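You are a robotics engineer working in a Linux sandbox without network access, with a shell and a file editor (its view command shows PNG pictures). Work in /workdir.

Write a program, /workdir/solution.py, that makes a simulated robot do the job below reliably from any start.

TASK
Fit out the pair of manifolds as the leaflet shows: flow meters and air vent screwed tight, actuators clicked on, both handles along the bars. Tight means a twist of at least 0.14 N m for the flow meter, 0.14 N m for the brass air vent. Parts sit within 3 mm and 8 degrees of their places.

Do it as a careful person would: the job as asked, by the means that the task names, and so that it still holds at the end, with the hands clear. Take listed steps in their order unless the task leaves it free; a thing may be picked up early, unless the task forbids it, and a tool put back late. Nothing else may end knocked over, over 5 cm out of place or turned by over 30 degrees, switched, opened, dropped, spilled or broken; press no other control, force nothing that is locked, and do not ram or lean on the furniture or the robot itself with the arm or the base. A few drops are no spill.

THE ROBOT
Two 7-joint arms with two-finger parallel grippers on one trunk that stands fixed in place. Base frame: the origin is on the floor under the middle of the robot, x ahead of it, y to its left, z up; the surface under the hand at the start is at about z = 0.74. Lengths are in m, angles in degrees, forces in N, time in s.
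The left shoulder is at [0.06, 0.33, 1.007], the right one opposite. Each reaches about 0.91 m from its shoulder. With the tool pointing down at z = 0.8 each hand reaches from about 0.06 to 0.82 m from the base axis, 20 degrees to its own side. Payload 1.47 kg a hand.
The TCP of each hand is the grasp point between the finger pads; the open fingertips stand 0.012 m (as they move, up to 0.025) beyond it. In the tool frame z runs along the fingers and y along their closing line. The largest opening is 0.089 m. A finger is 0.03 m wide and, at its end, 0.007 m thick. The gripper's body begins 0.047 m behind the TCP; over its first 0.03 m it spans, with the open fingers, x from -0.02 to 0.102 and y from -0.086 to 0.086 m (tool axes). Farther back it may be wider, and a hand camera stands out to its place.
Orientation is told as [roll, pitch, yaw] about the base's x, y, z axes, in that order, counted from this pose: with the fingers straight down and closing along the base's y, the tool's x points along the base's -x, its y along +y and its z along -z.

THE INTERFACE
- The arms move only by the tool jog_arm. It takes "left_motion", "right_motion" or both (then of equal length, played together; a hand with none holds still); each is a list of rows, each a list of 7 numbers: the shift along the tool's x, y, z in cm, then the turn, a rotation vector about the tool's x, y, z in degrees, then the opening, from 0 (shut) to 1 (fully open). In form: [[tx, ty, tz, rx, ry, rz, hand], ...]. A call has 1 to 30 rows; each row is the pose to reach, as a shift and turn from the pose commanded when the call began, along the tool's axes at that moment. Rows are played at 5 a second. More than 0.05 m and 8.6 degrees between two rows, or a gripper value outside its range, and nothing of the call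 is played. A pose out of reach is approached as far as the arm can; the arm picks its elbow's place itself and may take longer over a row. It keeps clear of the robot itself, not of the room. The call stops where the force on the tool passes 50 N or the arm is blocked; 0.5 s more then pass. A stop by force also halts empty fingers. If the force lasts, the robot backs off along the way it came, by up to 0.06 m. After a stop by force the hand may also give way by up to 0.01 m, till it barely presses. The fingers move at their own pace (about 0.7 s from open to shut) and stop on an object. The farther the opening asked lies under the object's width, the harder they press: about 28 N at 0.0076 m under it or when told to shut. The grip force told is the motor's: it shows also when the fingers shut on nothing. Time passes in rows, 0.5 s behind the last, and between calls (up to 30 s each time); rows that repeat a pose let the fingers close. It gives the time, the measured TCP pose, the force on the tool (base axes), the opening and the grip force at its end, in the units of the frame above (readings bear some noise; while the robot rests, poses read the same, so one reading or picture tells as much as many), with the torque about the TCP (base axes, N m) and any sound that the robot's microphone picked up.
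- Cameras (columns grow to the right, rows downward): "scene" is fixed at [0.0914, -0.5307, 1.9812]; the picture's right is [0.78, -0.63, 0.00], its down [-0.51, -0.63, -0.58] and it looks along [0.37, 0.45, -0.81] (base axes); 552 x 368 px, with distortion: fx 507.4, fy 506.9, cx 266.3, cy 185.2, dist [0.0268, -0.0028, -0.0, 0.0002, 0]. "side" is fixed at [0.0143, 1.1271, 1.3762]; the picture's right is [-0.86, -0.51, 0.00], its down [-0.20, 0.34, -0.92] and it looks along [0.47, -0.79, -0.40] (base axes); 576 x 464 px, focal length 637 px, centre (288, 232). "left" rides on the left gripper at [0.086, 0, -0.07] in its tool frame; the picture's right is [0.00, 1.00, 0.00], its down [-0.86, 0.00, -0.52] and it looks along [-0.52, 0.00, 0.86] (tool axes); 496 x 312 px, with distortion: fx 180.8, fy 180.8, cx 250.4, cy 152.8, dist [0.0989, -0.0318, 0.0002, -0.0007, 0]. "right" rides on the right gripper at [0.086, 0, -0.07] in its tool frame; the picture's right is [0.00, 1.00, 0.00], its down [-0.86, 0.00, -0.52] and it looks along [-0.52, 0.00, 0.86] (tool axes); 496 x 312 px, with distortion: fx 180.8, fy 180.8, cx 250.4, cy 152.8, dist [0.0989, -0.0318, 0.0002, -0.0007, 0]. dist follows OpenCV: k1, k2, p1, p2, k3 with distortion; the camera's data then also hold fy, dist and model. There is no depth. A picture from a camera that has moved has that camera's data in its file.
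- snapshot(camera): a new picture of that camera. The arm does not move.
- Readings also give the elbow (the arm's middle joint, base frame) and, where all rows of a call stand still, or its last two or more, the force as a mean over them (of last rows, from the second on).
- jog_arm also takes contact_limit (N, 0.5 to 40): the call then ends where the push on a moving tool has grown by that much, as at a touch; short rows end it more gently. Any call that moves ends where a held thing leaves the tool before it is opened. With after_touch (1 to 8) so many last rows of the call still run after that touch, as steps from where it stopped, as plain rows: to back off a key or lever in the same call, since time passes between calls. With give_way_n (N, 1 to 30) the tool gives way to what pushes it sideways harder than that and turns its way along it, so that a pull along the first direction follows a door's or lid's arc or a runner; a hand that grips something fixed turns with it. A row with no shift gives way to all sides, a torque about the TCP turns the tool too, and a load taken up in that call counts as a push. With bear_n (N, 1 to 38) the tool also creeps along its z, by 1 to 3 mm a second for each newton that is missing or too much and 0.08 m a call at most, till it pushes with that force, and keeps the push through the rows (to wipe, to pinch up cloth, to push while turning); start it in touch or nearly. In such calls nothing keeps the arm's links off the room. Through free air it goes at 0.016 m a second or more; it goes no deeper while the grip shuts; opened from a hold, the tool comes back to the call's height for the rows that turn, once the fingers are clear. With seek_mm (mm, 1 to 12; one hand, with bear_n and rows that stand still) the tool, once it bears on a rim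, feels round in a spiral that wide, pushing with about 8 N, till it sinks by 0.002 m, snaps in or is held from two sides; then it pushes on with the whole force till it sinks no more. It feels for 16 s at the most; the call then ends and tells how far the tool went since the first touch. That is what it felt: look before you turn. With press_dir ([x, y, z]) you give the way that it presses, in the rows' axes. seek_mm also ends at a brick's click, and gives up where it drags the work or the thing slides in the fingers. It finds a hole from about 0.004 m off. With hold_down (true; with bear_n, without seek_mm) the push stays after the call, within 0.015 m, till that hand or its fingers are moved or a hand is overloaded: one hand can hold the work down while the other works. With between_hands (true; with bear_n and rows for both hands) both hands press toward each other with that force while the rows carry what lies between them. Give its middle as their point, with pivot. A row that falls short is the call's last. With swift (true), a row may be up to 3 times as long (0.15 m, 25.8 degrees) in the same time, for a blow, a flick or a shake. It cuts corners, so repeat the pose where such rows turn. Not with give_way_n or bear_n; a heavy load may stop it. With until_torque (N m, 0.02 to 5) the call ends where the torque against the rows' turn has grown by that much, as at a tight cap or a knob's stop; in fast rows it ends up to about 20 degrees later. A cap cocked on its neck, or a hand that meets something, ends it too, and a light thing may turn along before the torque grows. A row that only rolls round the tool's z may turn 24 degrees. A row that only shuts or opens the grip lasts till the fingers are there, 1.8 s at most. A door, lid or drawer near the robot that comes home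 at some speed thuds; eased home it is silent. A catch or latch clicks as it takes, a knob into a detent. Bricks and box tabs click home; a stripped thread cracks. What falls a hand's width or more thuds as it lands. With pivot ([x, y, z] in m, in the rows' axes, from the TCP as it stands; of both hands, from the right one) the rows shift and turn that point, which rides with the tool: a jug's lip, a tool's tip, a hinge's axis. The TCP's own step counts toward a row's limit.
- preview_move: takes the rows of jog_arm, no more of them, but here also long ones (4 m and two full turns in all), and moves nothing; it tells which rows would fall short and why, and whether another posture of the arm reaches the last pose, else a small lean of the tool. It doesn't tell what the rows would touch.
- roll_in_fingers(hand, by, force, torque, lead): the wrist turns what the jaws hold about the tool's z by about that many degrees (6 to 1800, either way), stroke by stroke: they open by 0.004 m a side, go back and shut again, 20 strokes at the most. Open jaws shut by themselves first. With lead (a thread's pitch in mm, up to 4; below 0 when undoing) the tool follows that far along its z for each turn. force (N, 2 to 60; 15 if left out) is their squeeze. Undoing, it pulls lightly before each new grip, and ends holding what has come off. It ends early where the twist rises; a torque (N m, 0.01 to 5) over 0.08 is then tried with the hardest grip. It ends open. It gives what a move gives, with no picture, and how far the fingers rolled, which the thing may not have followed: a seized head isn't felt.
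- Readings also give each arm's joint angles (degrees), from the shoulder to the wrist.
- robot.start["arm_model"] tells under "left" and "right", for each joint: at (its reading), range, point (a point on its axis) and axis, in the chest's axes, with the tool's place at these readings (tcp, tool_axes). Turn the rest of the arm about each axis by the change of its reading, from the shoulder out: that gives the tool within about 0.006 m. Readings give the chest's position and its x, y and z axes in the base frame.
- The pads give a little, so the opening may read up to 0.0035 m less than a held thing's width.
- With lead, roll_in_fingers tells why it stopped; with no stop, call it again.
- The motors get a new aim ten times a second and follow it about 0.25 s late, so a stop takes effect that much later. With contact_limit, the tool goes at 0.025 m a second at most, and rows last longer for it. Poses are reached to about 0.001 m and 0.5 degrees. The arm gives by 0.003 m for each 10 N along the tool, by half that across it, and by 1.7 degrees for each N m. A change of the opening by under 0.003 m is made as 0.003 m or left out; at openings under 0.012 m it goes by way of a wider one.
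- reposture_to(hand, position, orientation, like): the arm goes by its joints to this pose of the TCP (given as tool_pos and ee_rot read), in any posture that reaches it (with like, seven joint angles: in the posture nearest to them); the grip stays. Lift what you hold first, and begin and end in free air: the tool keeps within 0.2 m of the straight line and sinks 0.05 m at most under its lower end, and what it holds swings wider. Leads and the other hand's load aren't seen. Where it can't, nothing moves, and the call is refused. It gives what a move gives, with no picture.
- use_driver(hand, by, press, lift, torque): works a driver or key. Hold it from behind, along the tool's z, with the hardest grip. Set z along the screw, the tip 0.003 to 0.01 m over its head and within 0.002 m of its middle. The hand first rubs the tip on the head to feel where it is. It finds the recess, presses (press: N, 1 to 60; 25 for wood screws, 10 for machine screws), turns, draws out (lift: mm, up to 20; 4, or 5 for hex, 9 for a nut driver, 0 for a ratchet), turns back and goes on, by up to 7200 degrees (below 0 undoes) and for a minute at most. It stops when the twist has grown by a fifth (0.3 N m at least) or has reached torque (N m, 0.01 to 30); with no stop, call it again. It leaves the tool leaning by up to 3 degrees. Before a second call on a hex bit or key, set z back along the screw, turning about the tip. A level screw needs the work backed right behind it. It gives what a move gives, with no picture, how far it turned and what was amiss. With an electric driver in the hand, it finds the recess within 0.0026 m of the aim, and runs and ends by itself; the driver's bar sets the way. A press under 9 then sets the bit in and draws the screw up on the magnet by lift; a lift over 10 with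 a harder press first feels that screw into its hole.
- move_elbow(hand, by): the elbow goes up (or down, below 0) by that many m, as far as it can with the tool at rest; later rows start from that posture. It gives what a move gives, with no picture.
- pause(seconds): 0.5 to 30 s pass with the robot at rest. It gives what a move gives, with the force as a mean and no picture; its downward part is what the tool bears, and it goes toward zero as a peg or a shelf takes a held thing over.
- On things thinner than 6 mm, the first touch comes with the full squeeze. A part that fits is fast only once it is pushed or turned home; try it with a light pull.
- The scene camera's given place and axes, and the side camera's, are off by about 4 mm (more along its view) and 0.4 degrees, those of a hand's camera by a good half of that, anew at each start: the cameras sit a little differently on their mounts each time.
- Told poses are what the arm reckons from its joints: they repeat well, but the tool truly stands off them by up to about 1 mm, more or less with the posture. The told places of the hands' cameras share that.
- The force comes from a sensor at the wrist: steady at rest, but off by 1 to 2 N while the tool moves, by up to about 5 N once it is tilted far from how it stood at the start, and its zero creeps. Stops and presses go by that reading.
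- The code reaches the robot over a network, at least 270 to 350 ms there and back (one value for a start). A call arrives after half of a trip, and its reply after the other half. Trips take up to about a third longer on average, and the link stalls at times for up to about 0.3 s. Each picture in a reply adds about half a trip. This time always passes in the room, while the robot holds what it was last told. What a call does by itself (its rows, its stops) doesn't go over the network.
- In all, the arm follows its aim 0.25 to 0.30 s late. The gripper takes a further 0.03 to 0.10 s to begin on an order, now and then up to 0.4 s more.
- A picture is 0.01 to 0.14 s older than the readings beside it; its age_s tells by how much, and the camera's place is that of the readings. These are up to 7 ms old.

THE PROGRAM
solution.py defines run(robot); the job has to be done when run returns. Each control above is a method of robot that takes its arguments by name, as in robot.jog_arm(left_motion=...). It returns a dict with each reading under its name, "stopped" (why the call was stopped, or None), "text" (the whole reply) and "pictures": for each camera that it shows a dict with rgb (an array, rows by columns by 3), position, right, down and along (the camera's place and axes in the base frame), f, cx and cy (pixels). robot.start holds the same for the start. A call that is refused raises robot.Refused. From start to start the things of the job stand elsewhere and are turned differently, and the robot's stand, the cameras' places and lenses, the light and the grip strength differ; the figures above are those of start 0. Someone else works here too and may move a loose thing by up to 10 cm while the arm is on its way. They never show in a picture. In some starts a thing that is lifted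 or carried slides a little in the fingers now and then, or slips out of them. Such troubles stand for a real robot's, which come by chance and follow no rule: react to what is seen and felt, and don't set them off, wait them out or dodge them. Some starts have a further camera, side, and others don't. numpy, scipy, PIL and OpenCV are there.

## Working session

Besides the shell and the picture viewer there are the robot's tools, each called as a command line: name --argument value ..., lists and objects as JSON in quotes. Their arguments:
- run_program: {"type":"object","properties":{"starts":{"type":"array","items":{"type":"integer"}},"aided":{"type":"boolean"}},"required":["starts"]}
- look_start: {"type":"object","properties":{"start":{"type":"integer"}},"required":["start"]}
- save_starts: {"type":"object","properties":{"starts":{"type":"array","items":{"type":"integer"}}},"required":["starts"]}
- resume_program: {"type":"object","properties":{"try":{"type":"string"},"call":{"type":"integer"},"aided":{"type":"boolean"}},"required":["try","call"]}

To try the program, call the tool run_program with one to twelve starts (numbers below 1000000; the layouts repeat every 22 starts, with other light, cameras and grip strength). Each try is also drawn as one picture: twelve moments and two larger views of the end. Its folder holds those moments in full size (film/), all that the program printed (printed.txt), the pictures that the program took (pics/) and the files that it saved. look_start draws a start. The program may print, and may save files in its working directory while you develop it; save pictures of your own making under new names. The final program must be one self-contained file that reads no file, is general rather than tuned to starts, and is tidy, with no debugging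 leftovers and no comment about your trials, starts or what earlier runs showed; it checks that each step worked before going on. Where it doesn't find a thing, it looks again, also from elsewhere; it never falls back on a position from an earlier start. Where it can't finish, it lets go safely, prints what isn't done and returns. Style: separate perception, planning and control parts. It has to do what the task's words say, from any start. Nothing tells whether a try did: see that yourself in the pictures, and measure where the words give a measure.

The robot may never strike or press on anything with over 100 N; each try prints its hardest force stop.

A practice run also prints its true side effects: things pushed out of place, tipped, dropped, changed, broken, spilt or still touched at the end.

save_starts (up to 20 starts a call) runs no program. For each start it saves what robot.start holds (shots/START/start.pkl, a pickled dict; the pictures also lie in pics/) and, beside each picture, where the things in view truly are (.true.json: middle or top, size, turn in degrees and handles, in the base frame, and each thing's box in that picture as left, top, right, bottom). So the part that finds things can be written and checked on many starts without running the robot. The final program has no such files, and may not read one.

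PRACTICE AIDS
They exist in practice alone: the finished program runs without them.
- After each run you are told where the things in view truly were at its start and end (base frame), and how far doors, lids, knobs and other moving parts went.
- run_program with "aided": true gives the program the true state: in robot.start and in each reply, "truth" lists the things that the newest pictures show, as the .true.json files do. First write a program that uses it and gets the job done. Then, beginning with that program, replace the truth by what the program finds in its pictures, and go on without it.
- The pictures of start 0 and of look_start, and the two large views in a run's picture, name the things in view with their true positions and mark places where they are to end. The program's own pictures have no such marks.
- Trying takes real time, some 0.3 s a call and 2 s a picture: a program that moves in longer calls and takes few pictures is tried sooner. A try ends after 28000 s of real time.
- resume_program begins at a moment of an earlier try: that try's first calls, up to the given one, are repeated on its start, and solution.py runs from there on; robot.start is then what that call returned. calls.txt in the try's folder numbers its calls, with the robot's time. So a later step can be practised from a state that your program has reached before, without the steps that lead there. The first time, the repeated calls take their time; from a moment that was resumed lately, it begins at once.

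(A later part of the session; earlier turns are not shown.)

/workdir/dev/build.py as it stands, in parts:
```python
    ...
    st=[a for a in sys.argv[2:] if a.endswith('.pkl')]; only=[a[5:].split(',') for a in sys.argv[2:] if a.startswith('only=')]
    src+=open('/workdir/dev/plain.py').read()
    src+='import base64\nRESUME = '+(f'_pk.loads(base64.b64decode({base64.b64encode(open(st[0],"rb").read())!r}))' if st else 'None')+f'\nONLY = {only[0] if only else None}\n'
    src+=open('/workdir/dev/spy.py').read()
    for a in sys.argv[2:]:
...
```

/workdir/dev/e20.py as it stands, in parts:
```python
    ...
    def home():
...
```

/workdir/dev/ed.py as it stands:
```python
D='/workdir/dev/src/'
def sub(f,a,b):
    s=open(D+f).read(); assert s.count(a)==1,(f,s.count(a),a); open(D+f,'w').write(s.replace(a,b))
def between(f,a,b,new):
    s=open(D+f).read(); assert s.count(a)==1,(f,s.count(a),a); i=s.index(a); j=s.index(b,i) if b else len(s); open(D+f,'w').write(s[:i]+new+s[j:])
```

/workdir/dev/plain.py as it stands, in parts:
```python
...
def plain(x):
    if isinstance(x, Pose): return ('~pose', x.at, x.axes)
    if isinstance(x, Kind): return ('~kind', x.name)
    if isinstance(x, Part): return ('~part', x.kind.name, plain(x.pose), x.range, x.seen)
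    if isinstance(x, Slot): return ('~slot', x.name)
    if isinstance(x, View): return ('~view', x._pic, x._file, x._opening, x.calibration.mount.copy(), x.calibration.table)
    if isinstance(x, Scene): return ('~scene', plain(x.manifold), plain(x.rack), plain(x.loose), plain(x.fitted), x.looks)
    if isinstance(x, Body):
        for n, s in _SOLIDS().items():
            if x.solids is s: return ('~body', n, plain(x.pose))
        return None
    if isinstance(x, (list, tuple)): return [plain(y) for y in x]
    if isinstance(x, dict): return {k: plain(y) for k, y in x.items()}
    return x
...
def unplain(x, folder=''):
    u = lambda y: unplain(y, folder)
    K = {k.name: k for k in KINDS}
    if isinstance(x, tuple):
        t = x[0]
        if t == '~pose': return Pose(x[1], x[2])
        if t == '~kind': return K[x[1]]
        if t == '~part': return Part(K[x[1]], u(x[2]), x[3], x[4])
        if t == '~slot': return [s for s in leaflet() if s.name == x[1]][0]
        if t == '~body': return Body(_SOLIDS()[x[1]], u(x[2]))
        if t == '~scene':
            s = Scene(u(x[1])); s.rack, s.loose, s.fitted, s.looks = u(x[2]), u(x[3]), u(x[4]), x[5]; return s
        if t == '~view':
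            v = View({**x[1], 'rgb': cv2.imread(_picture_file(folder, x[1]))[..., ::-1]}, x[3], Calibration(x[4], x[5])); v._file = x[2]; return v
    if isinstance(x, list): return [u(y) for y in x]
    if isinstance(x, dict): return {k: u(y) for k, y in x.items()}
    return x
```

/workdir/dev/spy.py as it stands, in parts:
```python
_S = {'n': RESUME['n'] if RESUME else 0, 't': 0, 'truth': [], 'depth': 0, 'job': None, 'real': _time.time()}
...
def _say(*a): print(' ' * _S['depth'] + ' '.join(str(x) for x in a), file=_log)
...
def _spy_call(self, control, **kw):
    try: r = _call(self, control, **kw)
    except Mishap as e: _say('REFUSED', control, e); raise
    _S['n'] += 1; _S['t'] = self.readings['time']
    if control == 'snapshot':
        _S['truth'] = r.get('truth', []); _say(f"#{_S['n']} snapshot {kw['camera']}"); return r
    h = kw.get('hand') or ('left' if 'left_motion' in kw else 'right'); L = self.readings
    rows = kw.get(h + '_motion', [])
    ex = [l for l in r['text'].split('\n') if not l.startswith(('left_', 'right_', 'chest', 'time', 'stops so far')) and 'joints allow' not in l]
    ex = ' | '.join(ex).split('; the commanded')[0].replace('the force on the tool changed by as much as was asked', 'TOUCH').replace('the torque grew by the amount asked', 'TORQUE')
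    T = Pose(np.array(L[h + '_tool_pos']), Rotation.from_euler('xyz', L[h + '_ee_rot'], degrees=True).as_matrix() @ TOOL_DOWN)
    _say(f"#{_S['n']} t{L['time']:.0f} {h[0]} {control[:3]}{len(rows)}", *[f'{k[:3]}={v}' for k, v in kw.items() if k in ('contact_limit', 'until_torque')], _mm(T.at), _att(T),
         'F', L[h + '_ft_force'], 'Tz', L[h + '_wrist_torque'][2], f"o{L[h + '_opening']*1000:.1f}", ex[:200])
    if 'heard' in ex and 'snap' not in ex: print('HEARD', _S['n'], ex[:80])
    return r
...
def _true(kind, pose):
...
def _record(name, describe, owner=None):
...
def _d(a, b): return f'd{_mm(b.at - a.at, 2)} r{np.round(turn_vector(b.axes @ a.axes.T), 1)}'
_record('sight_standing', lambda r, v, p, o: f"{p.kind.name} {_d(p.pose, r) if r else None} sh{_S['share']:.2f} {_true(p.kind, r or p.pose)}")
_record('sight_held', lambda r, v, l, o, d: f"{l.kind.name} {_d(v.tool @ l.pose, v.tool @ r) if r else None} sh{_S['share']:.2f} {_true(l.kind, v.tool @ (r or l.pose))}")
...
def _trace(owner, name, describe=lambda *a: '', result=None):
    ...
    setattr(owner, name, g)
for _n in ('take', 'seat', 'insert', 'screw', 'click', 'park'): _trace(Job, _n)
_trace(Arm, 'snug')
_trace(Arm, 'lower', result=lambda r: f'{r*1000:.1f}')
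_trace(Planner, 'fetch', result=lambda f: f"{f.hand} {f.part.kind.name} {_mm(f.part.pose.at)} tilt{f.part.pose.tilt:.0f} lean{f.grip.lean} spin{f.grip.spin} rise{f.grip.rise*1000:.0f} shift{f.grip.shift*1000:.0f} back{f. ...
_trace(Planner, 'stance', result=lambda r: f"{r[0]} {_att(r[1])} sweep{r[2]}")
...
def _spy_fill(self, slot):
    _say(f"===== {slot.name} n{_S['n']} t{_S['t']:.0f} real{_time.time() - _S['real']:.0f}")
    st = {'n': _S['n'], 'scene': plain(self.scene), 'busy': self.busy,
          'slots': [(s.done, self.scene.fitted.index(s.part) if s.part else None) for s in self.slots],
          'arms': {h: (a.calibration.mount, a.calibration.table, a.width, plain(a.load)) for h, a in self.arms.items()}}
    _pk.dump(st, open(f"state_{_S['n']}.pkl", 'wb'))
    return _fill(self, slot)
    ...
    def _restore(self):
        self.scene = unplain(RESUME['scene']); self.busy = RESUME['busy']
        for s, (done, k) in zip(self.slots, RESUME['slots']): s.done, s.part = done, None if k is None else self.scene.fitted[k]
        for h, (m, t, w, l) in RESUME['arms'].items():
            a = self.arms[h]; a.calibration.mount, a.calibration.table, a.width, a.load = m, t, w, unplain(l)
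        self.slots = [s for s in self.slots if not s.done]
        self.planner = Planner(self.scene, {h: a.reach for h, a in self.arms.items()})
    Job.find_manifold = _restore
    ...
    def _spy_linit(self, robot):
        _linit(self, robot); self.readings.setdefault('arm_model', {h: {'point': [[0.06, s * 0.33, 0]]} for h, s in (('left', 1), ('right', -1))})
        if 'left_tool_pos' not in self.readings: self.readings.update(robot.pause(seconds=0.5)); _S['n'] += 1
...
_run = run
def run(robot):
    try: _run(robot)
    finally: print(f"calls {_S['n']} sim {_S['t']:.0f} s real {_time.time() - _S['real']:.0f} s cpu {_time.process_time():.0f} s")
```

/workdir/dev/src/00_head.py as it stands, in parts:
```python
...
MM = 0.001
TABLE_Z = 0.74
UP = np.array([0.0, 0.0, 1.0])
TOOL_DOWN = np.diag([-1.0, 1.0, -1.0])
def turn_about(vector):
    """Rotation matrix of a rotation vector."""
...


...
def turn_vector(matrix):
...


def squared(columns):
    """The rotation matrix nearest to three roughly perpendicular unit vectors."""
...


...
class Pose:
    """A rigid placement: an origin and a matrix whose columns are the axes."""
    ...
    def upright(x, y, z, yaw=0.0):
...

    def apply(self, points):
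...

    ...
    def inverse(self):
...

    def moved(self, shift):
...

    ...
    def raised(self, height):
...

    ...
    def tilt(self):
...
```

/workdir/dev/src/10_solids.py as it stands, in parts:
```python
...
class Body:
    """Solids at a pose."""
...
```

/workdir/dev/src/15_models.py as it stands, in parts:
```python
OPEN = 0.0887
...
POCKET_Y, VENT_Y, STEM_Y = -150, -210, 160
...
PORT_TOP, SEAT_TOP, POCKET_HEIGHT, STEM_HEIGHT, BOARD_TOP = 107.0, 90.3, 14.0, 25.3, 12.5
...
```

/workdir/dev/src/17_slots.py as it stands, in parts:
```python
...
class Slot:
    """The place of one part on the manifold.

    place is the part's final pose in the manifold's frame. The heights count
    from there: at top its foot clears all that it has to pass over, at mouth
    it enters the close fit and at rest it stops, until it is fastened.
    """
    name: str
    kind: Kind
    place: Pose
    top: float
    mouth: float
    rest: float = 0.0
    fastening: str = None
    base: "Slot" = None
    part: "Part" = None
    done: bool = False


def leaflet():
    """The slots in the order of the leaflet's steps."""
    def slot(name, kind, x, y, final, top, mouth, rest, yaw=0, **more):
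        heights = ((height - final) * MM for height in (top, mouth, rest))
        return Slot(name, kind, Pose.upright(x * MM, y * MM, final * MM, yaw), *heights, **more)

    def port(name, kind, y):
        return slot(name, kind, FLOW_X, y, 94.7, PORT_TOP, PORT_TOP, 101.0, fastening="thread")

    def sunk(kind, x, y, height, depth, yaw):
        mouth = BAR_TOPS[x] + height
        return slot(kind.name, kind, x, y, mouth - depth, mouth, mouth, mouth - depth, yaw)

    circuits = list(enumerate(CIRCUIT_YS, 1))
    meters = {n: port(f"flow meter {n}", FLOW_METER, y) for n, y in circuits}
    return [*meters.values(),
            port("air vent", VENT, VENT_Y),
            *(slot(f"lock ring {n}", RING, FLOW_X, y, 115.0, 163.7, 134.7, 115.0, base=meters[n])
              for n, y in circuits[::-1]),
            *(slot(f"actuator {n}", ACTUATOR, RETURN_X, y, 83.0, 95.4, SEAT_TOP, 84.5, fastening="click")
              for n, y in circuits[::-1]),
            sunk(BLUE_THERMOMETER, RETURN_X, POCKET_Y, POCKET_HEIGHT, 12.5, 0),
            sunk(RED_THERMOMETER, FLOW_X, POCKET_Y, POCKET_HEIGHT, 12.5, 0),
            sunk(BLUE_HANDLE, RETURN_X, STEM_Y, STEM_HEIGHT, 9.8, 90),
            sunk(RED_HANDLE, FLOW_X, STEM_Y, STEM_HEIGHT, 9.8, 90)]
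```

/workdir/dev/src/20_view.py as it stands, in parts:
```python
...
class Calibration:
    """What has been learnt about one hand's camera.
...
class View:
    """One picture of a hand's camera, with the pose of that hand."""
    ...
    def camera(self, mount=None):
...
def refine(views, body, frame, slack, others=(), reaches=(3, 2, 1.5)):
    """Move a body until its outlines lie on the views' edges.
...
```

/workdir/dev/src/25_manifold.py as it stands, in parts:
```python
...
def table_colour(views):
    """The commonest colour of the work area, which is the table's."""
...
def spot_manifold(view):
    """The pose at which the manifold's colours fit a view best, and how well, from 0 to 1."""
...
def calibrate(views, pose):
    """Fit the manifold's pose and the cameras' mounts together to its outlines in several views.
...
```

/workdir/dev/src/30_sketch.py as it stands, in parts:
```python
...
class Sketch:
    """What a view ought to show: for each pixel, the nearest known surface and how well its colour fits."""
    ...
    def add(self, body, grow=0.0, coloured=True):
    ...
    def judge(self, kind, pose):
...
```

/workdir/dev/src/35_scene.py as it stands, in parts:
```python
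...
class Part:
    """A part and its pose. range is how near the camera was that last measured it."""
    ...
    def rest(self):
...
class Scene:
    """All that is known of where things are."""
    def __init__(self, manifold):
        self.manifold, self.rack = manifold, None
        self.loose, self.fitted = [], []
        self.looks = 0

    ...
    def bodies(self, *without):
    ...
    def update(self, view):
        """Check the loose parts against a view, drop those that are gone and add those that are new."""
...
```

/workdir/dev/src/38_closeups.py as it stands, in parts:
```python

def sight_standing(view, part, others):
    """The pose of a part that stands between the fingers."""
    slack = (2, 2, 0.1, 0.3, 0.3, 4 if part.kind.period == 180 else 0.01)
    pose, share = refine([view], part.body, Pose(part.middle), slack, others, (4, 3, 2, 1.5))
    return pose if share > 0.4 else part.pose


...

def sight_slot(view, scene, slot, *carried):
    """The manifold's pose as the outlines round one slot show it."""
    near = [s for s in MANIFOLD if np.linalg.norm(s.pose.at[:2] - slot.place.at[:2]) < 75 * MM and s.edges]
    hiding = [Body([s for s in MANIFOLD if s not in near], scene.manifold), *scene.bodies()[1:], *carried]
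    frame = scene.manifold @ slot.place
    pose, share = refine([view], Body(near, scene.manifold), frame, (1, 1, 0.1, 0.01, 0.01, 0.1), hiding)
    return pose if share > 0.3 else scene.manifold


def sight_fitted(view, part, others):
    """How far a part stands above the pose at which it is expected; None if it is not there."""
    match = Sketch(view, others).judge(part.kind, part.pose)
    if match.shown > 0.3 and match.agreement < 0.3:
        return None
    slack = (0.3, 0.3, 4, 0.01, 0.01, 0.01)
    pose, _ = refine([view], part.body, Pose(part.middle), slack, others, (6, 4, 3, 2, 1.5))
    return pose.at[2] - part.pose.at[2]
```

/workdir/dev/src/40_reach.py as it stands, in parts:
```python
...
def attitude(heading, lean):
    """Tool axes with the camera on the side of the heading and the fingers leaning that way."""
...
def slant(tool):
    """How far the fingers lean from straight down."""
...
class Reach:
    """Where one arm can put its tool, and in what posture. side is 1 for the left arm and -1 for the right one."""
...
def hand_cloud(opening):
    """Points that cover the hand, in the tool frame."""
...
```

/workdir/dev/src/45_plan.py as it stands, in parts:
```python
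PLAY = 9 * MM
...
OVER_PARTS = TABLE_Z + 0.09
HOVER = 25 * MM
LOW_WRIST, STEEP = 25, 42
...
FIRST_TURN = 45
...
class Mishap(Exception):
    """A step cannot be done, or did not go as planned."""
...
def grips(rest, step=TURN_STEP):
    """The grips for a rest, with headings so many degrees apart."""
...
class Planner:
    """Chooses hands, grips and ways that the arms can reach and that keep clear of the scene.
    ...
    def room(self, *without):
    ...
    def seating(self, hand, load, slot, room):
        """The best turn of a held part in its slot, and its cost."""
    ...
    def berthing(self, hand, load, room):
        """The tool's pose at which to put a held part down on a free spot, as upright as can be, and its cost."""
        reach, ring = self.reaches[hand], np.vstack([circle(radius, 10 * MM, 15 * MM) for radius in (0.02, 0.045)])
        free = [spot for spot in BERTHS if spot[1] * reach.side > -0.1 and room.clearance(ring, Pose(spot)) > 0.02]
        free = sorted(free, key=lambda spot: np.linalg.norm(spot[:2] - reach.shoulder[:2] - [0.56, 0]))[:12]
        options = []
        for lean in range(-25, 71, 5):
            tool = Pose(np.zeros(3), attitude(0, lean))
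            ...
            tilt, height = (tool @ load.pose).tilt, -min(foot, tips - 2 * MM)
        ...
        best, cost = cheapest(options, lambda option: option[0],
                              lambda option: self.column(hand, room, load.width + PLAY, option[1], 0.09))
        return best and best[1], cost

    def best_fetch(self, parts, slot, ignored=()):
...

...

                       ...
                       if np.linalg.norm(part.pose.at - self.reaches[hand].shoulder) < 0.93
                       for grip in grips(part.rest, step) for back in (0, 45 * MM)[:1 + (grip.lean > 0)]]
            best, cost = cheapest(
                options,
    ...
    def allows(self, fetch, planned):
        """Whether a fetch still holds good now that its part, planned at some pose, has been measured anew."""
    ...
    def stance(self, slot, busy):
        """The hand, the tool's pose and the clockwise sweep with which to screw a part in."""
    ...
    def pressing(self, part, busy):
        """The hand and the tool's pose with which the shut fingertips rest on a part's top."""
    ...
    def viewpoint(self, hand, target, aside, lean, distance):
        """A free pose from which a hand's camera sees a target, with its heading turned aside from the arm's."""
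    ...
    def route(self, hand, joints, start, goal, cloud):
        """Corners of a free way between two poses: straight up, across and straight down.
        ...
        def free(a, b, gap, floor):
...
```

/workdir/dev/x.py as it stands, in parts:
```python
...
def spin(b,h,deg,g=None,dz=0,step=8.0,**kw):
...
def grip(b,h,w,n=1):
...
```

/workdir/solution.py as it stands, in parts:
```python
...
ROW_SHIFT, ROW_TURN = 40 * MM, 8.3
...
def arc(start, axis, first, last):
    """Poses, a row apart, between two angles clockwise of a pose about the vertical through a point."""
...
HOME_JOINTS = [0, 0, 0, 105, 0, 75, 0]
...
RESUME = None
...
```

```bash
cd /workdir; cat > dev/src/50_arm.py <<'E'


# ======================================================================
# Control
# ======================================================================

TOUCH, BUMP, HARDEST_PUSH = 3.0, 7.0, 45.0
PUSH_GIVE, SIDE_GIVE = 0.55 * MM, 0.25 * MM
SEATED, MOST_SLIDE = 1.5 * MM, 7 * MM
RUN_DOWN, SNUG = 0.13, 0.21
MOST_TURN = 2200


class Dropped(Mishap):
    """A part has left the fingers at a place."""

    def __init__(self, kind, place):
        super().__init__(f"the {kind.name} slipped out of the fingers")
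        self.kind, self.place = kind, place


class Link:
    """The robot's controls, its newest readings and the count of the snaps that it has heard."""

    def __init__(self, robot):
        self.robot, self.readings, self.snaps = robot, dict(robot.start), 0

    def call(self, control, **arguments):
        try:
            reply = getattr(self.robot, control)(**arguments)
        except self.robot.Refused as refusal:
            raise Mishap(f"{control} was refused: {refusal}") from refusal
        self.readings.update(reply)
        self.snaps += any(line.startswith("heard") and "snap" in line for line in reply["text"].splitlines())
        return reply


class Arm:
    """One arm with its gripper and its camera.

    aim and width are the pose and the opening last asked of it, and load is what it holds.
    """

    def __init__(self, link, hand):
        self.link, self.hand = link, hand
        chest = Pose(np.array(link.readings["chest position"]), squared(link.readings["chest axes"]))
        self.reach = Reach(link.readings["arm_model"][hand], chest)
        self.calibration = Calibration()
        self.aim, self.width, self.load = self.tool, OPEN, None

    def reading(self, name):
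        return np.array(self.link.readings[f"{self.hand}_{name}"], float)

    @property
    def tool(self):
        axes = Rotation.from_euler("xyz", self.reading("ee_rot"), degrees=True).as_matrix() @ TOOL_DOWN
        return Pose(self.reading("tool_pos"), axes)

    @property
    def joints(self):
        return self.reading("joint angles")

    @property
    def opening(self):
        return float(self.reading("opening"))

    @property
    def force(self):
        return self.reading("ft_force")

    def twist(self, axis):
        """The torque against a clockwise turn about the vertical through a point."""
        return (self.reading("wrist_torque") + np.cross(self.tool.at - axis, self.force))[2]

    def holds(self, width):
        return -3 * MM < self.opening - width < 4.5 * MM

    def look(self):
        picture = self.link.call("snapshot", camera=self.hand)["pictures"][self.hand]
        return View(picture, self.opening, self.calibration)

    def go_home(self):
        self.link.call("reposture_to", hand=self.hand, position=self.reach.home.at.tolist(), orientation=[0, 0, 180],
                       like=HOME_JOINTS)
        self.aim = self.tool

    def play(self, poses, widths=None, **options):
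        """Go through poses and openings in one call. Returns why it stopped early, if it did."""
        widths = widths or [self.width] * len(poses)
        start, steps = self.aim, [self.aim.inverse() @ pose for pose in poses]
        rows = [np.r_[step.at * 100, turn_vector(step.axes), min(width / OPEN, 1)].tolist()
                for step, width in zip(steps, widths)]
        stopped = self.link.call("jog_arm", **{f"{self.hand}_motion": rows}, **options)["stopped"]
        self.aim, self.width = self.tool if stopped else poses[-1], widths[-1]
        if stopped and "row's line" in stopped:
            line = poses[-1].at - start.at
            self.aim = Pose(start.at + line * ((self.tool.at - start.at) @ line) / (line @ line + 1e-12), poses[-1].axes)
        if self.load and (abs(self.opening - self.load.width) > 5 * MM or "left the tool" in (stopped or "")):
            self.check_load()
        return stopped

    def check_load(self):
        """Let the fingers settle on what is left of a hold that has changed, and report it."""
        load, self.load = self.load, None
        self.play([self.aim] * 4)
        if self.opening < 3 * MM:
            raise Dropped(load.kind, self.tool.apply(load.pose.at))
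        self.load = replace(load, width=self.opening)
        raise Mishap(f"the {load.kind.name} has shifted in the fingers")

    def glide(self, goal, step, **options):
        """Go straight to a pose. Returns why it stopped early, if it did."""
        poses = self.reach.glide(self.aim, goal, step)
        for first in range(0, len(poses), 25):
            if stopped := self.play(poses[first:first + 25], **options):
                return stopped
        return None

    def arrived(self):
        """Whether the tool is at its aim. The aim is drawn toward the tool, all the way if it is far off."""
        shift, rotation = self.tool.at - self.aim.at, turn_vector(self.tool.axes @ self.aim.axes.T)
        near = np.linalg.norm(shift) < 2.2 * MM and np.linalg.norm(rotation) < 1.5
        share = 0.25 if near else 1.0
        self.aim = Pose(self.aim.at + share * shift, turn_about(share * rotation) @ self.aim.axes)
        return near

    def move(self, goal, step=ROW_SHIFT):
        """Go to a pose through free air; if that fails, go back."""
        start, idle = self.aim, self.force
        for _ in range(3):
            stopped = self.glide(goal, step)
            if not stopped and self.arrived():
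                return
            if stopped or np.linalg.norm(self.force - idle) > BUMP:
                break
        self.glide(start, step / 2)
        self.arrived()
        raise Mishap(f"the {self.hand} arm {stopped or 'does not reach its goal'}")

    def rise_to(self, pose):
        """Go straight up to the height of a pose."""
        if pose.at[2] > self.aim.at[2]:
            self.move(self.aim.raised(pose.at[2] - self.aim.at[2]), 12 * MM)

    def feel(self, goal, limit=TOUCH, step=1.25 * MM):
        """Go slowly toward a pose. True if a touch ended the move."""
        if np.linalg.norm(turn_vector(goal.axes @ self.aim.axes.T)) > 0.5:
            self.play([Pose(self.aim.at, goal.axes)])
        return bool(self.glide(goal, step, contact_limit=limit))

    def approach(self, goal):
        """Go slowly to a pose among things, none of which may be in the way."""
        if self.feel(goal, BUMP, 6 * MM):
            raise Mishap(f"the {self.hand} hand met something on its way")
        if not self.arrived():
            self.move(goal)

    def set_fingers(self, width):
        if self.play([self.aim], [width]):
            self.play([self.aim], [width])

    def release(self):
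        self.load = None
        self.set_fingers(self.opening + PLAY)

    def seek(self, force):
        """Feel round in a spiral for the way down. True if the load sank or is held from two sides."""
        down = (self.aim.axes.T @ -UP).tolist()
        return "two sides" in (self.play([self.aim] * 2, bear_n=force, seek_mm=3.5, press_dir=down) or "")

    def sink(self, slot, place):
        """Lower the load to its place in a slot. True if it went in.

        A load that has slid in the fingers seems to stop too high; it is in
        if it is then held from two sides and sinks no further.
        """
        def excess():
            return self.tool.apply(self.load.pose.at)[2] - place.at[2] - slot.rest

        seated, snaps = place.raised(slot.rest) @ self.load.pose.inverse(), self.link.snaps
        self.move(seated.raised(slot.top - slot.rest + MOST_SLIDE + 3 * MM))
        if not self.feel(seated.raised(-5 * MM)):
            return False
        for _ in range(3):
            before = excess()
            if before < SEATED or self.link.snaps > snaps:
                return True
            if not self.seek(slot.push) and self.link.snaps == snaps:
                self.play([self.aim.raised(8 * MM)])
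                self.aim = self.tool
                return False
            if before < MOST_SLIDE and before - excess() < MM:
                return True
        return excess() < MOST_SLIDE

    def press(self):
        """Push down ever harder, giving way to the sides, until something snaps; then come back."""
        start, idle, snaps = self.aim, self.force, self.link.snaps
        for _ in range(20):
            margin = HARDEST_PUSH - np.linalg.norm(self.force)
            shift = [*(self.force - idle)[:2] * SIDE_GIVE, -min(4 * MM, margin * PUSH_GIVE)]
            if self.link.snaps > snaps or margin < 1 or self.play([self.aim.moved(shift)]):
                break
        self.play(self.reach.glide(self.aim, start, 8 * MM))

    def regrip(self, start, axis, width):
        """Let go, swing back about the vertical through a point to a pose, and take hold. Returns the idle twist."""
        back = [self.aim, *arc(start, axis, -turn_vector(self.aim.axes @ start.axes.T)[2], 0), start]
        if self.play(back, [width + PLAY] * len(back)):
            raise Mishap(f"the {self.hand} hand met something as it swung back")
        idle = self.twist(axis)
        self.set_fingers(0)
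        if not self.holds(width):
            raise Mishap("the part is not between the fingers")
        return idle

    def snug(self, start, axis, sweep, idle):
        """Turn by small steps. True once the twist shows that the thread is tight."""
        angle, twists = 0, [0.0]
        while angle < sweep:
            step = min(3 if twists[-1] > SNUG / 3 else 7, sweep - angle)
            self.play(arc(start, axis, angle, angle + step))
            angle += step
            twists.append(self.twist(axis) - idle)
            if min(twists[-2:]) > SNUG or twists[-1] > SNUG + 0.1:
                return True
        return min(twists[-8:]) > SNUG - 0.04

    def screw(self, start, axis, sweep, kind):
        """Turn a part clockwise, stroke by stroke, until it is tight."""
        for _ in range(MOST_TURN // sweep):
            self.regrip(start, axis, kind.width)
            if self.play(arc(start, axis, 0, sweep), until_torque=RUN_DOWN):
                if self.snug(start, axis, sweep, self.regrip(start, axis, kind.width)):
                    return
        raise Mishap(f"the {kind.name} does not come tight")
E
cat > dev/src/60_job.py <<'E'


# ======================================================================
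# The job
# ======================================================================

ATTEMPTS = 6
WOUND = 70
FIRST_LOOKS = ((0.56, 0.10, 15), (0.52, -0.05, 30), (0.52, 0.22, 0))
TABLE_SPOTS = ((0.72, -0.32), (0.55, -0.30), (0.75, 0.30), (0.76, 0.50), (0.55, 0.50), (0.52, 0.25))
MORE_SPOTS = ((0.88, -0.36), (0.88, 0.38), (0.45, 0.0), (0.42, -0.45), (0.70, -0.50), (0.42, 0.62), (0.70, 0.65),
              (0.70, 0.08), (0.70, -0.10))


class Job:
    """Works through the leaflet's steps, with one arm at a time."""

    def __init__(self, robot):
        self.link = Link(robot)
        self.arms = {hand: Arm(self.link, hand) for hand in ("right", "left")}
        self.slots = leaflet()
        self.scene = self.planner = self.busy = None

    # Getting about

    def use(self, hand, afresh=False):
        """An empty arm in a plain posture, with the other one out of its way."""
        arm = self.arms[hand]
        if afresh or self.busy != hand or slant(arm.aim) > STEEP or np.abs(arm.joints[[2, 4]]).max() > WOUND:
            self.park()
        self.busy = hand
        return arm

    def park(self):
        if self.busy:
            arm = self.arms[self.busy]
            self.travel(arm, arm.reach.home)
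            arm.go_home()
            self.busy = None

    def travel(self, arm, goal, width=None):
        """Bring a hand over everything to a pose. The fingers narrow before the way and widen after it."""
        width = arm.width if width is None else width
        arm.width = min(arm.width, width)
        cloud = np.vstack([hand_cloud(arm.load.width), arm.load.points]) if arm.load else hand_cloud(arm.width)
        for corner in self.planner.route(arm.hand, arm.joints, arm.aim, goal, cloud):
            arm.move(corner)
        if width > arm.width:
            arm.set_fingers(width)

    # Looking

    def find_manifold(self):
        """Find the manifold, and learn from it how each camera sits on its hand."""
        for arm in self.arms.values():
            arm.go_home()
        arm = self.use("right")
        for x, y, heading in FIRST_LOOKS:
            arm.move(Pose(np.array([x, -y, 1.04]), attitude(heading, 25)))
            views = [arm.look()]
            arm.calibration.table = table_colour(views)
            pose, score = spot_manifold(views[0])
            if score > 0.3:
                break
        else:
            raise Mishap("the manifold is not to be seen")
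        self.scene = Scene(pose)
        self.planner = Planner(self.scene, {hand: arm.reach for hand, arm in self.arms.items()})
        for hand, arm in self.arms.items():
            side = arm.reach.side
            for aside, lean, distance in ((0, 25, 0.30), (-70, 0, 0.22), (0, 15, 0.21), (90, 0, 0.22))[hand == "right":]:
                target = self.scene.manifold.apply([0, side * 0.05, 0.09])
                self.travel(self.use(hand), self.planner.viewpoint(hand, target, side * aside, lean, distance))
                views.append(arm.look())
                if arm.calibration.table is None:
                    arm.calibration.table = table_colour(views[-1:])
            self.scene.manifold, share = calibrate(views, self.scene.manifold)
            if share < 0.3:
                raise Mishap("the manifold's outlines do not fit")
            self.planner = Planner(self.scene, self.planner.reaches)
            self.survey(spot for spot in TABLE_SPOTS if spot[1] * side > 0)

    def survey(self, spots, aside=0, enough=lambda: False):
        """Look at spots of the table from above, one after the other, until enough has been found."""
        for x, y in spots:
            if enough():
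                return
            arm = self.use("left" if y > 0 else "right")
            lean = np.interp(x, (0.7, 0.9), (28, STEEP - 1))
            try:
                self.travel(arm, self.planner.viewpoint(arm.hand, np.array([x, y, TABLE_Z]), aside, lean, 0.31), OPEN)
            except Mishap as mishap:
                print(f"A look is left out: {mishap}")
            self.scene.update(arm.look())

    def search(self, kind, place, asides):
        """Look for one more part of a kind, standing or fallen: at a place first, and then farther off."""
        missing, place = self.scene.missing(kind), tuple(place[:2])
        self.scene.fallen.add(kind)
        spots = sorted(TABLE_SPOTS + MORE_SPOTS,
                       key=lambda spot: (spot[1] * place[1] < 0, np.linalg.norm(np.subtract(spot, place))))
        for aside in asides:
            self.survey([place, *spots], aside, lambda: self.scene.missing(kind) < missing)

    def find(self, kind):
        """The loose parts of a kind. If none is known, look for them."""
        def known():
            return [part for part in self.scene.loose if part.kind is kind]

        if not known():
            self.search(kind, self.arms[self.busy or "right"].tool.at, (0, 40, -40))
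        if not known():
            raise Mishap(f"no {kind.name} is to be seen")
        return known()

    # Taking a part

    def face(self, slot):
        """Bring a hand over what is to be taken next for a slot, and make sure that the way to it is free."""
        for _ in range(ATTEMPTS):
            fetch = self.planner.fetch(slot, self.find(slot.kind))
            arm, planned, above = self.arms[fetch.hand], fetch.part.pose, fetch.way()[-1]
            if self.busy != fetch.hand or np.linalg.norm(above.at - arm.aim.at) > 20 * MM:
                self.use(fetch.hand, fetch.grip.lean > STEEP)
            self.travel(arm, above, fetch.opening)
            self.scene.update(arm.look())
            if fetch.part in self.scene.loose and self.planner.allows(fetch, planned):
                return arm, fetch
        raise Mishap(f"the {slot.kind.name} is not where it seems to be")

    def take(self, arm, fetch):
        """Pick up a part from above it."""
        part, way = fetch.part, fetch.way()
        try:
            arm.move(way[-1])
            for pose in way[-2::-1]:
                arm.approach(pose)
            part.pose = sight_resting(arm.look(), part, self.scene.bodies(part))
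            arm.move(fetch.tool)
            arm.set_fingers(0)
            if not arm.holds(fetch.grip.rest.width):
                raise Mishap(f"the fingers missed the {part.kind.name}")
        except Mishap:
            self.planner.failures.append(fetch.tool)
            arm.set_fingers(fetch.opening)
            self.withdraw(arm, way[1:])
            raise
        self.scene.loose.remove(part)
        arm.load = replace(fetch.load(arm.tool), width=arm.opening)
        try:
            self.withdraw(arm, fetch.way()[1:])
        except Dropped:
            self.withdraw(arm, way[1:])
            raise

    def withdraw(self, arm, way):
        """Leave a place among things by those poses of a way that lie above the hand."""
        for pose in way:
            if pose.at[2] > arm.aim.at[2] + MM:
                arm.move(pose, 12 * MM)

    def set_down(self, arm):
        """Put what an arm holds on a free spot of the table, and see how it comes to rest."""
        load = arm.load
        tool, _ = self.planner.berthing(arm.hand, load, self.planner.room())
        if tool is None:
            raise Mishap(f"there is no room to put the {load.kind.name} down")
        self.travel(arm, tool.raised(BERTH_HEIGHT))
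        try:
            if not arm.feel(tool.raised(15 * MM), BUMP, 6 * MM):
                arm.feel(tool.raised(-8 * MM))
            arm.release()
        finally:
            arm.rise_to(tool.raised(BERTH_HEIGHT))
        self.search(load.kind, tool.at, (0,))

    # Putting it in its place

    def seat(self, arm, slot):
        """Put the part that an arm holds into its slot and let go of it."""
        load, snaps = arm.load, self.link.snaps
        angle, _ = self.planner.seating(arm.hand, load, slot, self.planner.room(slot.base and slot.base.part))
        if angle is None:
            raise Mishap(f"there is no room to fit the {slot.name}")
        turned = slot.place @ Pose.upright(0, 0, 0, angle)
        hover = (self.scene.manifold @ turned).raised(slot.top + HOVER) @ load.pose.inverse()
        self.travel(arm, hover)
        try:
            place = self.insert(arm, slot, turned, hover)
            if slot.fastening == "thread":
                arm.play(arc(arm.aim.raised(-MM), place.at, 0, FIRST_TURN))
            arm.release()
        finally:
            arm.rise_to(hover)
        part = Part(slot.kind, (self.scene.manifold @ slot.place).raised(slot.rest))
        if not is_there(arm.look(), part, self.scene.bodies()):
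            raise Dropped(slot.kind, place.at)
        self.scene.fitted.append(part)
        slot.part, slot.done = part, not slot.fastening or (slot.fastening == "click" and self.link.snaps > snaps)

    def insert(self, arm, slot, turned, hover):
        """Sight a slot and lower the held part into it. Returns the part's place there."""
        for _ in range(2):
            arm.move(hover, 12 * MM)
            view = arm.look()
            place = sight_slot(view, self.scene, slot, Body(slot.kind.solids, view.tool @ arm.load.pose)) @ turned
            if arm.sink(slot, place):
                return place
            arm.rise_to(hover)
        raise Mishap(f"the {slot.name} does not go in")

    def screw(self, slot):
        hand, tool, sweep = self.planner.stance(slot, self.busy)
        arm, width = self.use(hand), slot.kind.width + PLAY
        self.travel(arm, tool.raised(0.045), width)
        axis = (sight_slot(arm.look(), self.scene, slot) @ slot.place).at
        tool = tool.moved(axis - (self.scene.manifold @ slot.place).at)
        arm.move(tool.raised(0.045))
        try:
            arm.approach(tool)
            arm.screw(tool, axis, sweep, slot.kind)
        finally:
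            arm.set_fingers(width)
            arm.rise_to(tool.raised(0.06))

    def click(self, slot):
        hand, tool = self.planner.pressing(slot.part, self.busy)
        arm, snaps = self.use(hand), self.link.snaps
        self.travel(arm, tool.raised(HOVER), 0.0)
        arm.move(tool.raised(8 * MM))
        if arm.feel(tool.raised(-5 * MM)):
            arm.press()
        arm.rise_to(tool.raised(HOVER))
        if self.link.snaps == snaps:
            raise Mishap(f"the {slot.name} did not click")

    def fill(self, slot):
        """Fetch, seat and fasten one part, going on from where an earlier attempt ended."""
        if slot.part is None:
            arm, fetch = self.face(slot)
            self.take(arm, fetch)
            if fetch.slot is None:
                return
            self.seat(arm, slot)
        if not slot.done:
            {"thread": self.screw, "click": self.click}[slot.fastening](slot)
        slot.part.pose, slot.done = self.scene.manifold @ slot.place, True

    def attempt(self, step, *arguments):
        """Try a step. If it goes wrong, say so, and look for what has fallen."""
        try:
            step(*arguments)
        except Mishap as mishap:
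            print(f"Trouble: {mishap}")
            if isinstance(mishap, Dropped):
                self.attempt(self.search, mishap.kind, mishap.place, (0,))

    def empty_hands(self):
        """Put down what a hand still holds. True if both are empty."""
        for arm in self.arms.values():
            for _ in range(3):
                if arm.load:
                    self.attempt(self.set_down, arm)
        return not any(arm.load for arm in self.arms.values())

    def work(self):
        self.find_manifold()
        for slot in self.slots:
            for _ in range(ATTEMPTS):
                if slot.done or (slot.base and not slot.base.done):
                    break
                self.attempt(self.fill, slot)
                if not self.empty_hands():
                    raise Mishap("a part cannot be put down")


def run(robot):
    job = Job(robot)
    try:
        job.work()
        job.park()
    except Mishap as mishap:
        print(f"Stopped: {mishap}")
    undone = [slot.name for slot in job.slots if not slot.done]
    print("Not done: " + ", ".join(undone) if undone else "All parts are fitted.")
E
python - <<'E'
exec(open('dev/ed.py').read())
sub('17_slots.py','''    it enters the close fit and at rest it stops, until it is fastened.
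''','''    it enters the close fit and at rest it stops, until it is fastened. push
    is the force in newtons with which it may feel its way in.
''')
sub('17_slots.py','''    fastening: str = None
''','''    push: float = 8.0
    fastening: str = None
''')
sub('17_slots.py','''    def sunk(kind, x, y, height, depth, yaw):''','''    def sunk(kind, x, y, height, depth, yaw, **more):''')
sub('17_slots.py','mouth - depth, yaw)','mouth - depth, yaw, **more)')
sub('17_slots.py','RETURN_X, POCKET_Y, POCKET_HEIGHT, 12.5, 0)','RETURN_X, POCKET_Y, POCKET_HEIGHT, 12.5, 0, push=4.0)')
sub('17_slots.py','FLOW_X, POCKET_Y, POCKET_HEIGHT, 12.5, 0)','FLOW_X, POCKET_Y, POCKET_HEIGHT, 12.5, 0, push=4.0)')
sub('45_plan.py','HOVER = 25 * MM','HOVER, BERTH_HEIGHT = 25 * MM, 0.09')
sub('45_plan.py','option[1], 0.09))','option[1], BERTH_HEIGHT))')
sub('45_plan.py','''for grip in grips(part.rest, step) for back in (0, 45 * MM)[:1 + (grip.lean > 0)]]''','''for grip in grips(part.rest, step)
                       for back in ((0, 45 * MM) if grip.lean > 0 and (part.rest.tilt or not part.kind.racked) else (0,))]''')
sub('35_scene.py','''        self.loose, self.fitted = [], []
''','''        self.loose, self.fitted, self.fallen = [], [], set()
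''')
between('38_closeups.py','def sight_standing(','def sight_slot(','''def sight_resting(view, part, others):
    """The pose of a part that rests between the fingers."""
    slack = (2, 2, 0.1, 0.3, 0.3, 0.01 if part.rest.round else 4)
    pose, share = refine([view], part.body, Pose(part.middle), slack, others, (4, 3, 2, 1.5))
    return pose if share > 0.4 else part.pose


''')
between('38_closeups.py','def sight_fitted(','','''def is_there(view, part, others):
    """False if a view shows that a part is not at its pose."""
    match = Sketch(view, others).judge(part.kind, part.pose)
    return match.shown < 0.3 or match.agreement > 0.3
''')
E
grep -n "mouth" dev/src/*.py | grep -v 17_slots
```

```text
(no output)
```

```bash
cd /workdir; python - <<'E'
exec(open('dev/ed.py').read())
sub('17_slots.py','''    from there: at top its foot clears all that it has to pass over, at mouth
    it enters the close fit and at rest it stops, until it is fastened. push
    is the force in newtons with which it may feel its way in.
''','''    from there: at top its foot clears all that it has to pass over, and at
    rest it stops until it is fastened. push is the force in newtons with
    which it may feel its way in.
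''')
sub('17_slots.py','    mouth: float\n','')
sub('17_slots.py','final, top, mouth, rest, yaw=0','final, top, rest, yaw=0')
sub('17_slots.py','(top, mouth, rest))','(top, rest))')
sub('17_slots.py','94.7, PORT_TOP, PORT_TOP, 101.0','94.7, PORT_TOP, 101.0')
sub('17_slots.py','mouth - depth, mouth, mouth, mouth - depth','mouth - depth, mouth, mouth - depth')
sub('17_slots.py','115.0, 163.7, 134.7, 115.0','115.0, 163.7, 115.0')
sub('17_slots.py','83.0, 95.4, SEAT_TOP, 84.5','83.0, 95.4, 84.5')
import re
s=open('dev/spy.py').read()
s=s.replace("""*[f'{k[:3]}={v}' for k, v in kw.items() if k in ('contact_limit', 'until_torque')]""","""*[f'{k[:3]}={v}' for k, v in kw.items() if k in ('contact_limit', 'until_torque', 'bear_n')]""")
s=s.replace("""f"o{L[h + '_opening']*1000:.1f}", ex[:200])""","""f"o{L[h + '_opening']*1000:.1f}", 'J' + ','.join(f'{q:.0f}' for q in L[h + '_joint angles']) if control != 'jog_arm' or len(rows) > 5 else '', ex[:200])""")
s=s.replace("_record('sight_standing'","_record('sight_resting'")
s=re.sub(r"_record\('sight_held'.*\n","",s)
s=re.sub(r"_record\('sight_fitted'.*\n","""_record('is_there', lambda r, v, p, o: f"{r} {_true(p.kind, p.pose)}")\n""",s)
s=s.replace("for _n in ('take', 'seat', 'insert', 'screw', 'click', 'park')","for _n in ('take', 'seat', 'screw', 'click', 'park', 'set_down', 'search')")
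s=s.replace("_trace(Arm, 'lower', result=lambda r: f'{r*1000:.1f}')","""_sink = Arm.sink
def _spy_sink(self, slot, place):
    _say('> sink', _true(slot.kind, self.tool @ self.load.pose)); n = _S['n']; r = _sink(self, slot, place)
    _say('* sink', r, f"{(self.tool.apply(self.load.pose.at)[2] - place.at[2] - slot.rest)*1000:.1f}", 'seeks', _S.pop('seeks', 0)); return r
Arm.sink = _spy_sink
_seek = Arm.seek
def _spy_seek(self, f): _S['seeks'] = _S.get('seeks', 0) + 1; return _seek(self, f)
Arm.seek = _spy_seek""")
s=s.replace("""back{f.back*1000:.0f}")""","""back{f.back*1000:.0f}" + ' STAGE' * (f.slot is None))""")
s=s.replace("a.calibration.table, a.width, plain(a.load))","a.calibration.table, a.width, None)")
s=s.replace("""self.readings.setdefault('arm_model', {h: {'point': [[0.06, s * 0.33, 0]]} for h, s in (('left', 1), ('right', -1))})""","""self.readings.update(RESUME['model'])""")
s=s.replace("st = {'n': _S['n'],","st = {'model': {k: _S['start'][k] for k in ('arm_model', 'chest position', 'chest axes')}, 'n': _S['n'],")
s=s.replace("    try: _run(robot)","    _S['start'] = RESUME['model'] if RESUME else robot.start\n    try: _run(robot)")
s=s.replace("        self.slots = [s for s in self.slots if not s.done]\n","")
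open('dev/spy.py','w').write(s)
s=open('dev/plain.py').read()
s=s.replace("plain(x.fitted), x.looks)","plain(x.fitted), x.looks, plain(list(x.fallen)))").replace("x[5]; return s","x[5]; s.fallen = set(u(x[6])) if len(x) > 6 else set(); return s")
open('dev/plain.py','w').write(s)
E
cat > dev/brief.py <<'E'
import sys,re,glob
for run in [r for a in sys.argv[1:] for r in sorted(glob.glob(f'/workdir/runs/{a}*'))]:
    line='## '+run.split('/')[-1]
    for l in open(f'{run}/log.txt'):
        s=l.strip()
        if s.startswith('====='):
            m=re.match(r'===== (.*) n(\d+) t(\d+)',s); n=m[1].split(); line+=f' | {n[0][0]}{n[1][0]}{n[-1][-1] if n[-1].isdigit() else ""}#{m[2]}'
        elif s.startswith('* fetch'):
            m=re.search(r'fetch (.).* tilt(\S+) lean(\S+) spin(\S+) rise(\S+) shift(\S+) back(\S+)',s); f=f' {m[1]}{m[3]}'+'b'*(m[7]!='0')+f'T{m[2]}'*(int(m[2])>5)+'STAGE'*('STAGE' in s)
            line+=f if not line.endswith(f) else '.'
        elif s.startswith('* sink'):
            w=s.split(); line+=f" {w[3]}"+'s'*int(w[5])+'!'*(w[2]=='False')
        elif s.startswith('> snug'): line+='~'
        elif s.startswith('> search'): line+=' SEARCH'
        elif s.startswith('> set_down'): line+=' SETDOWN'
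        elif 'heard: snap' in s: line+=' c%.0f'%float(re.search(r'F \[.*?, .*?, (\S+)\]',s)[1])
        elif s.startswith('! '): line+=' !'+s[2:70]
    print(line)
E
python dev/build.py dev
```

```text
2216 lines
```

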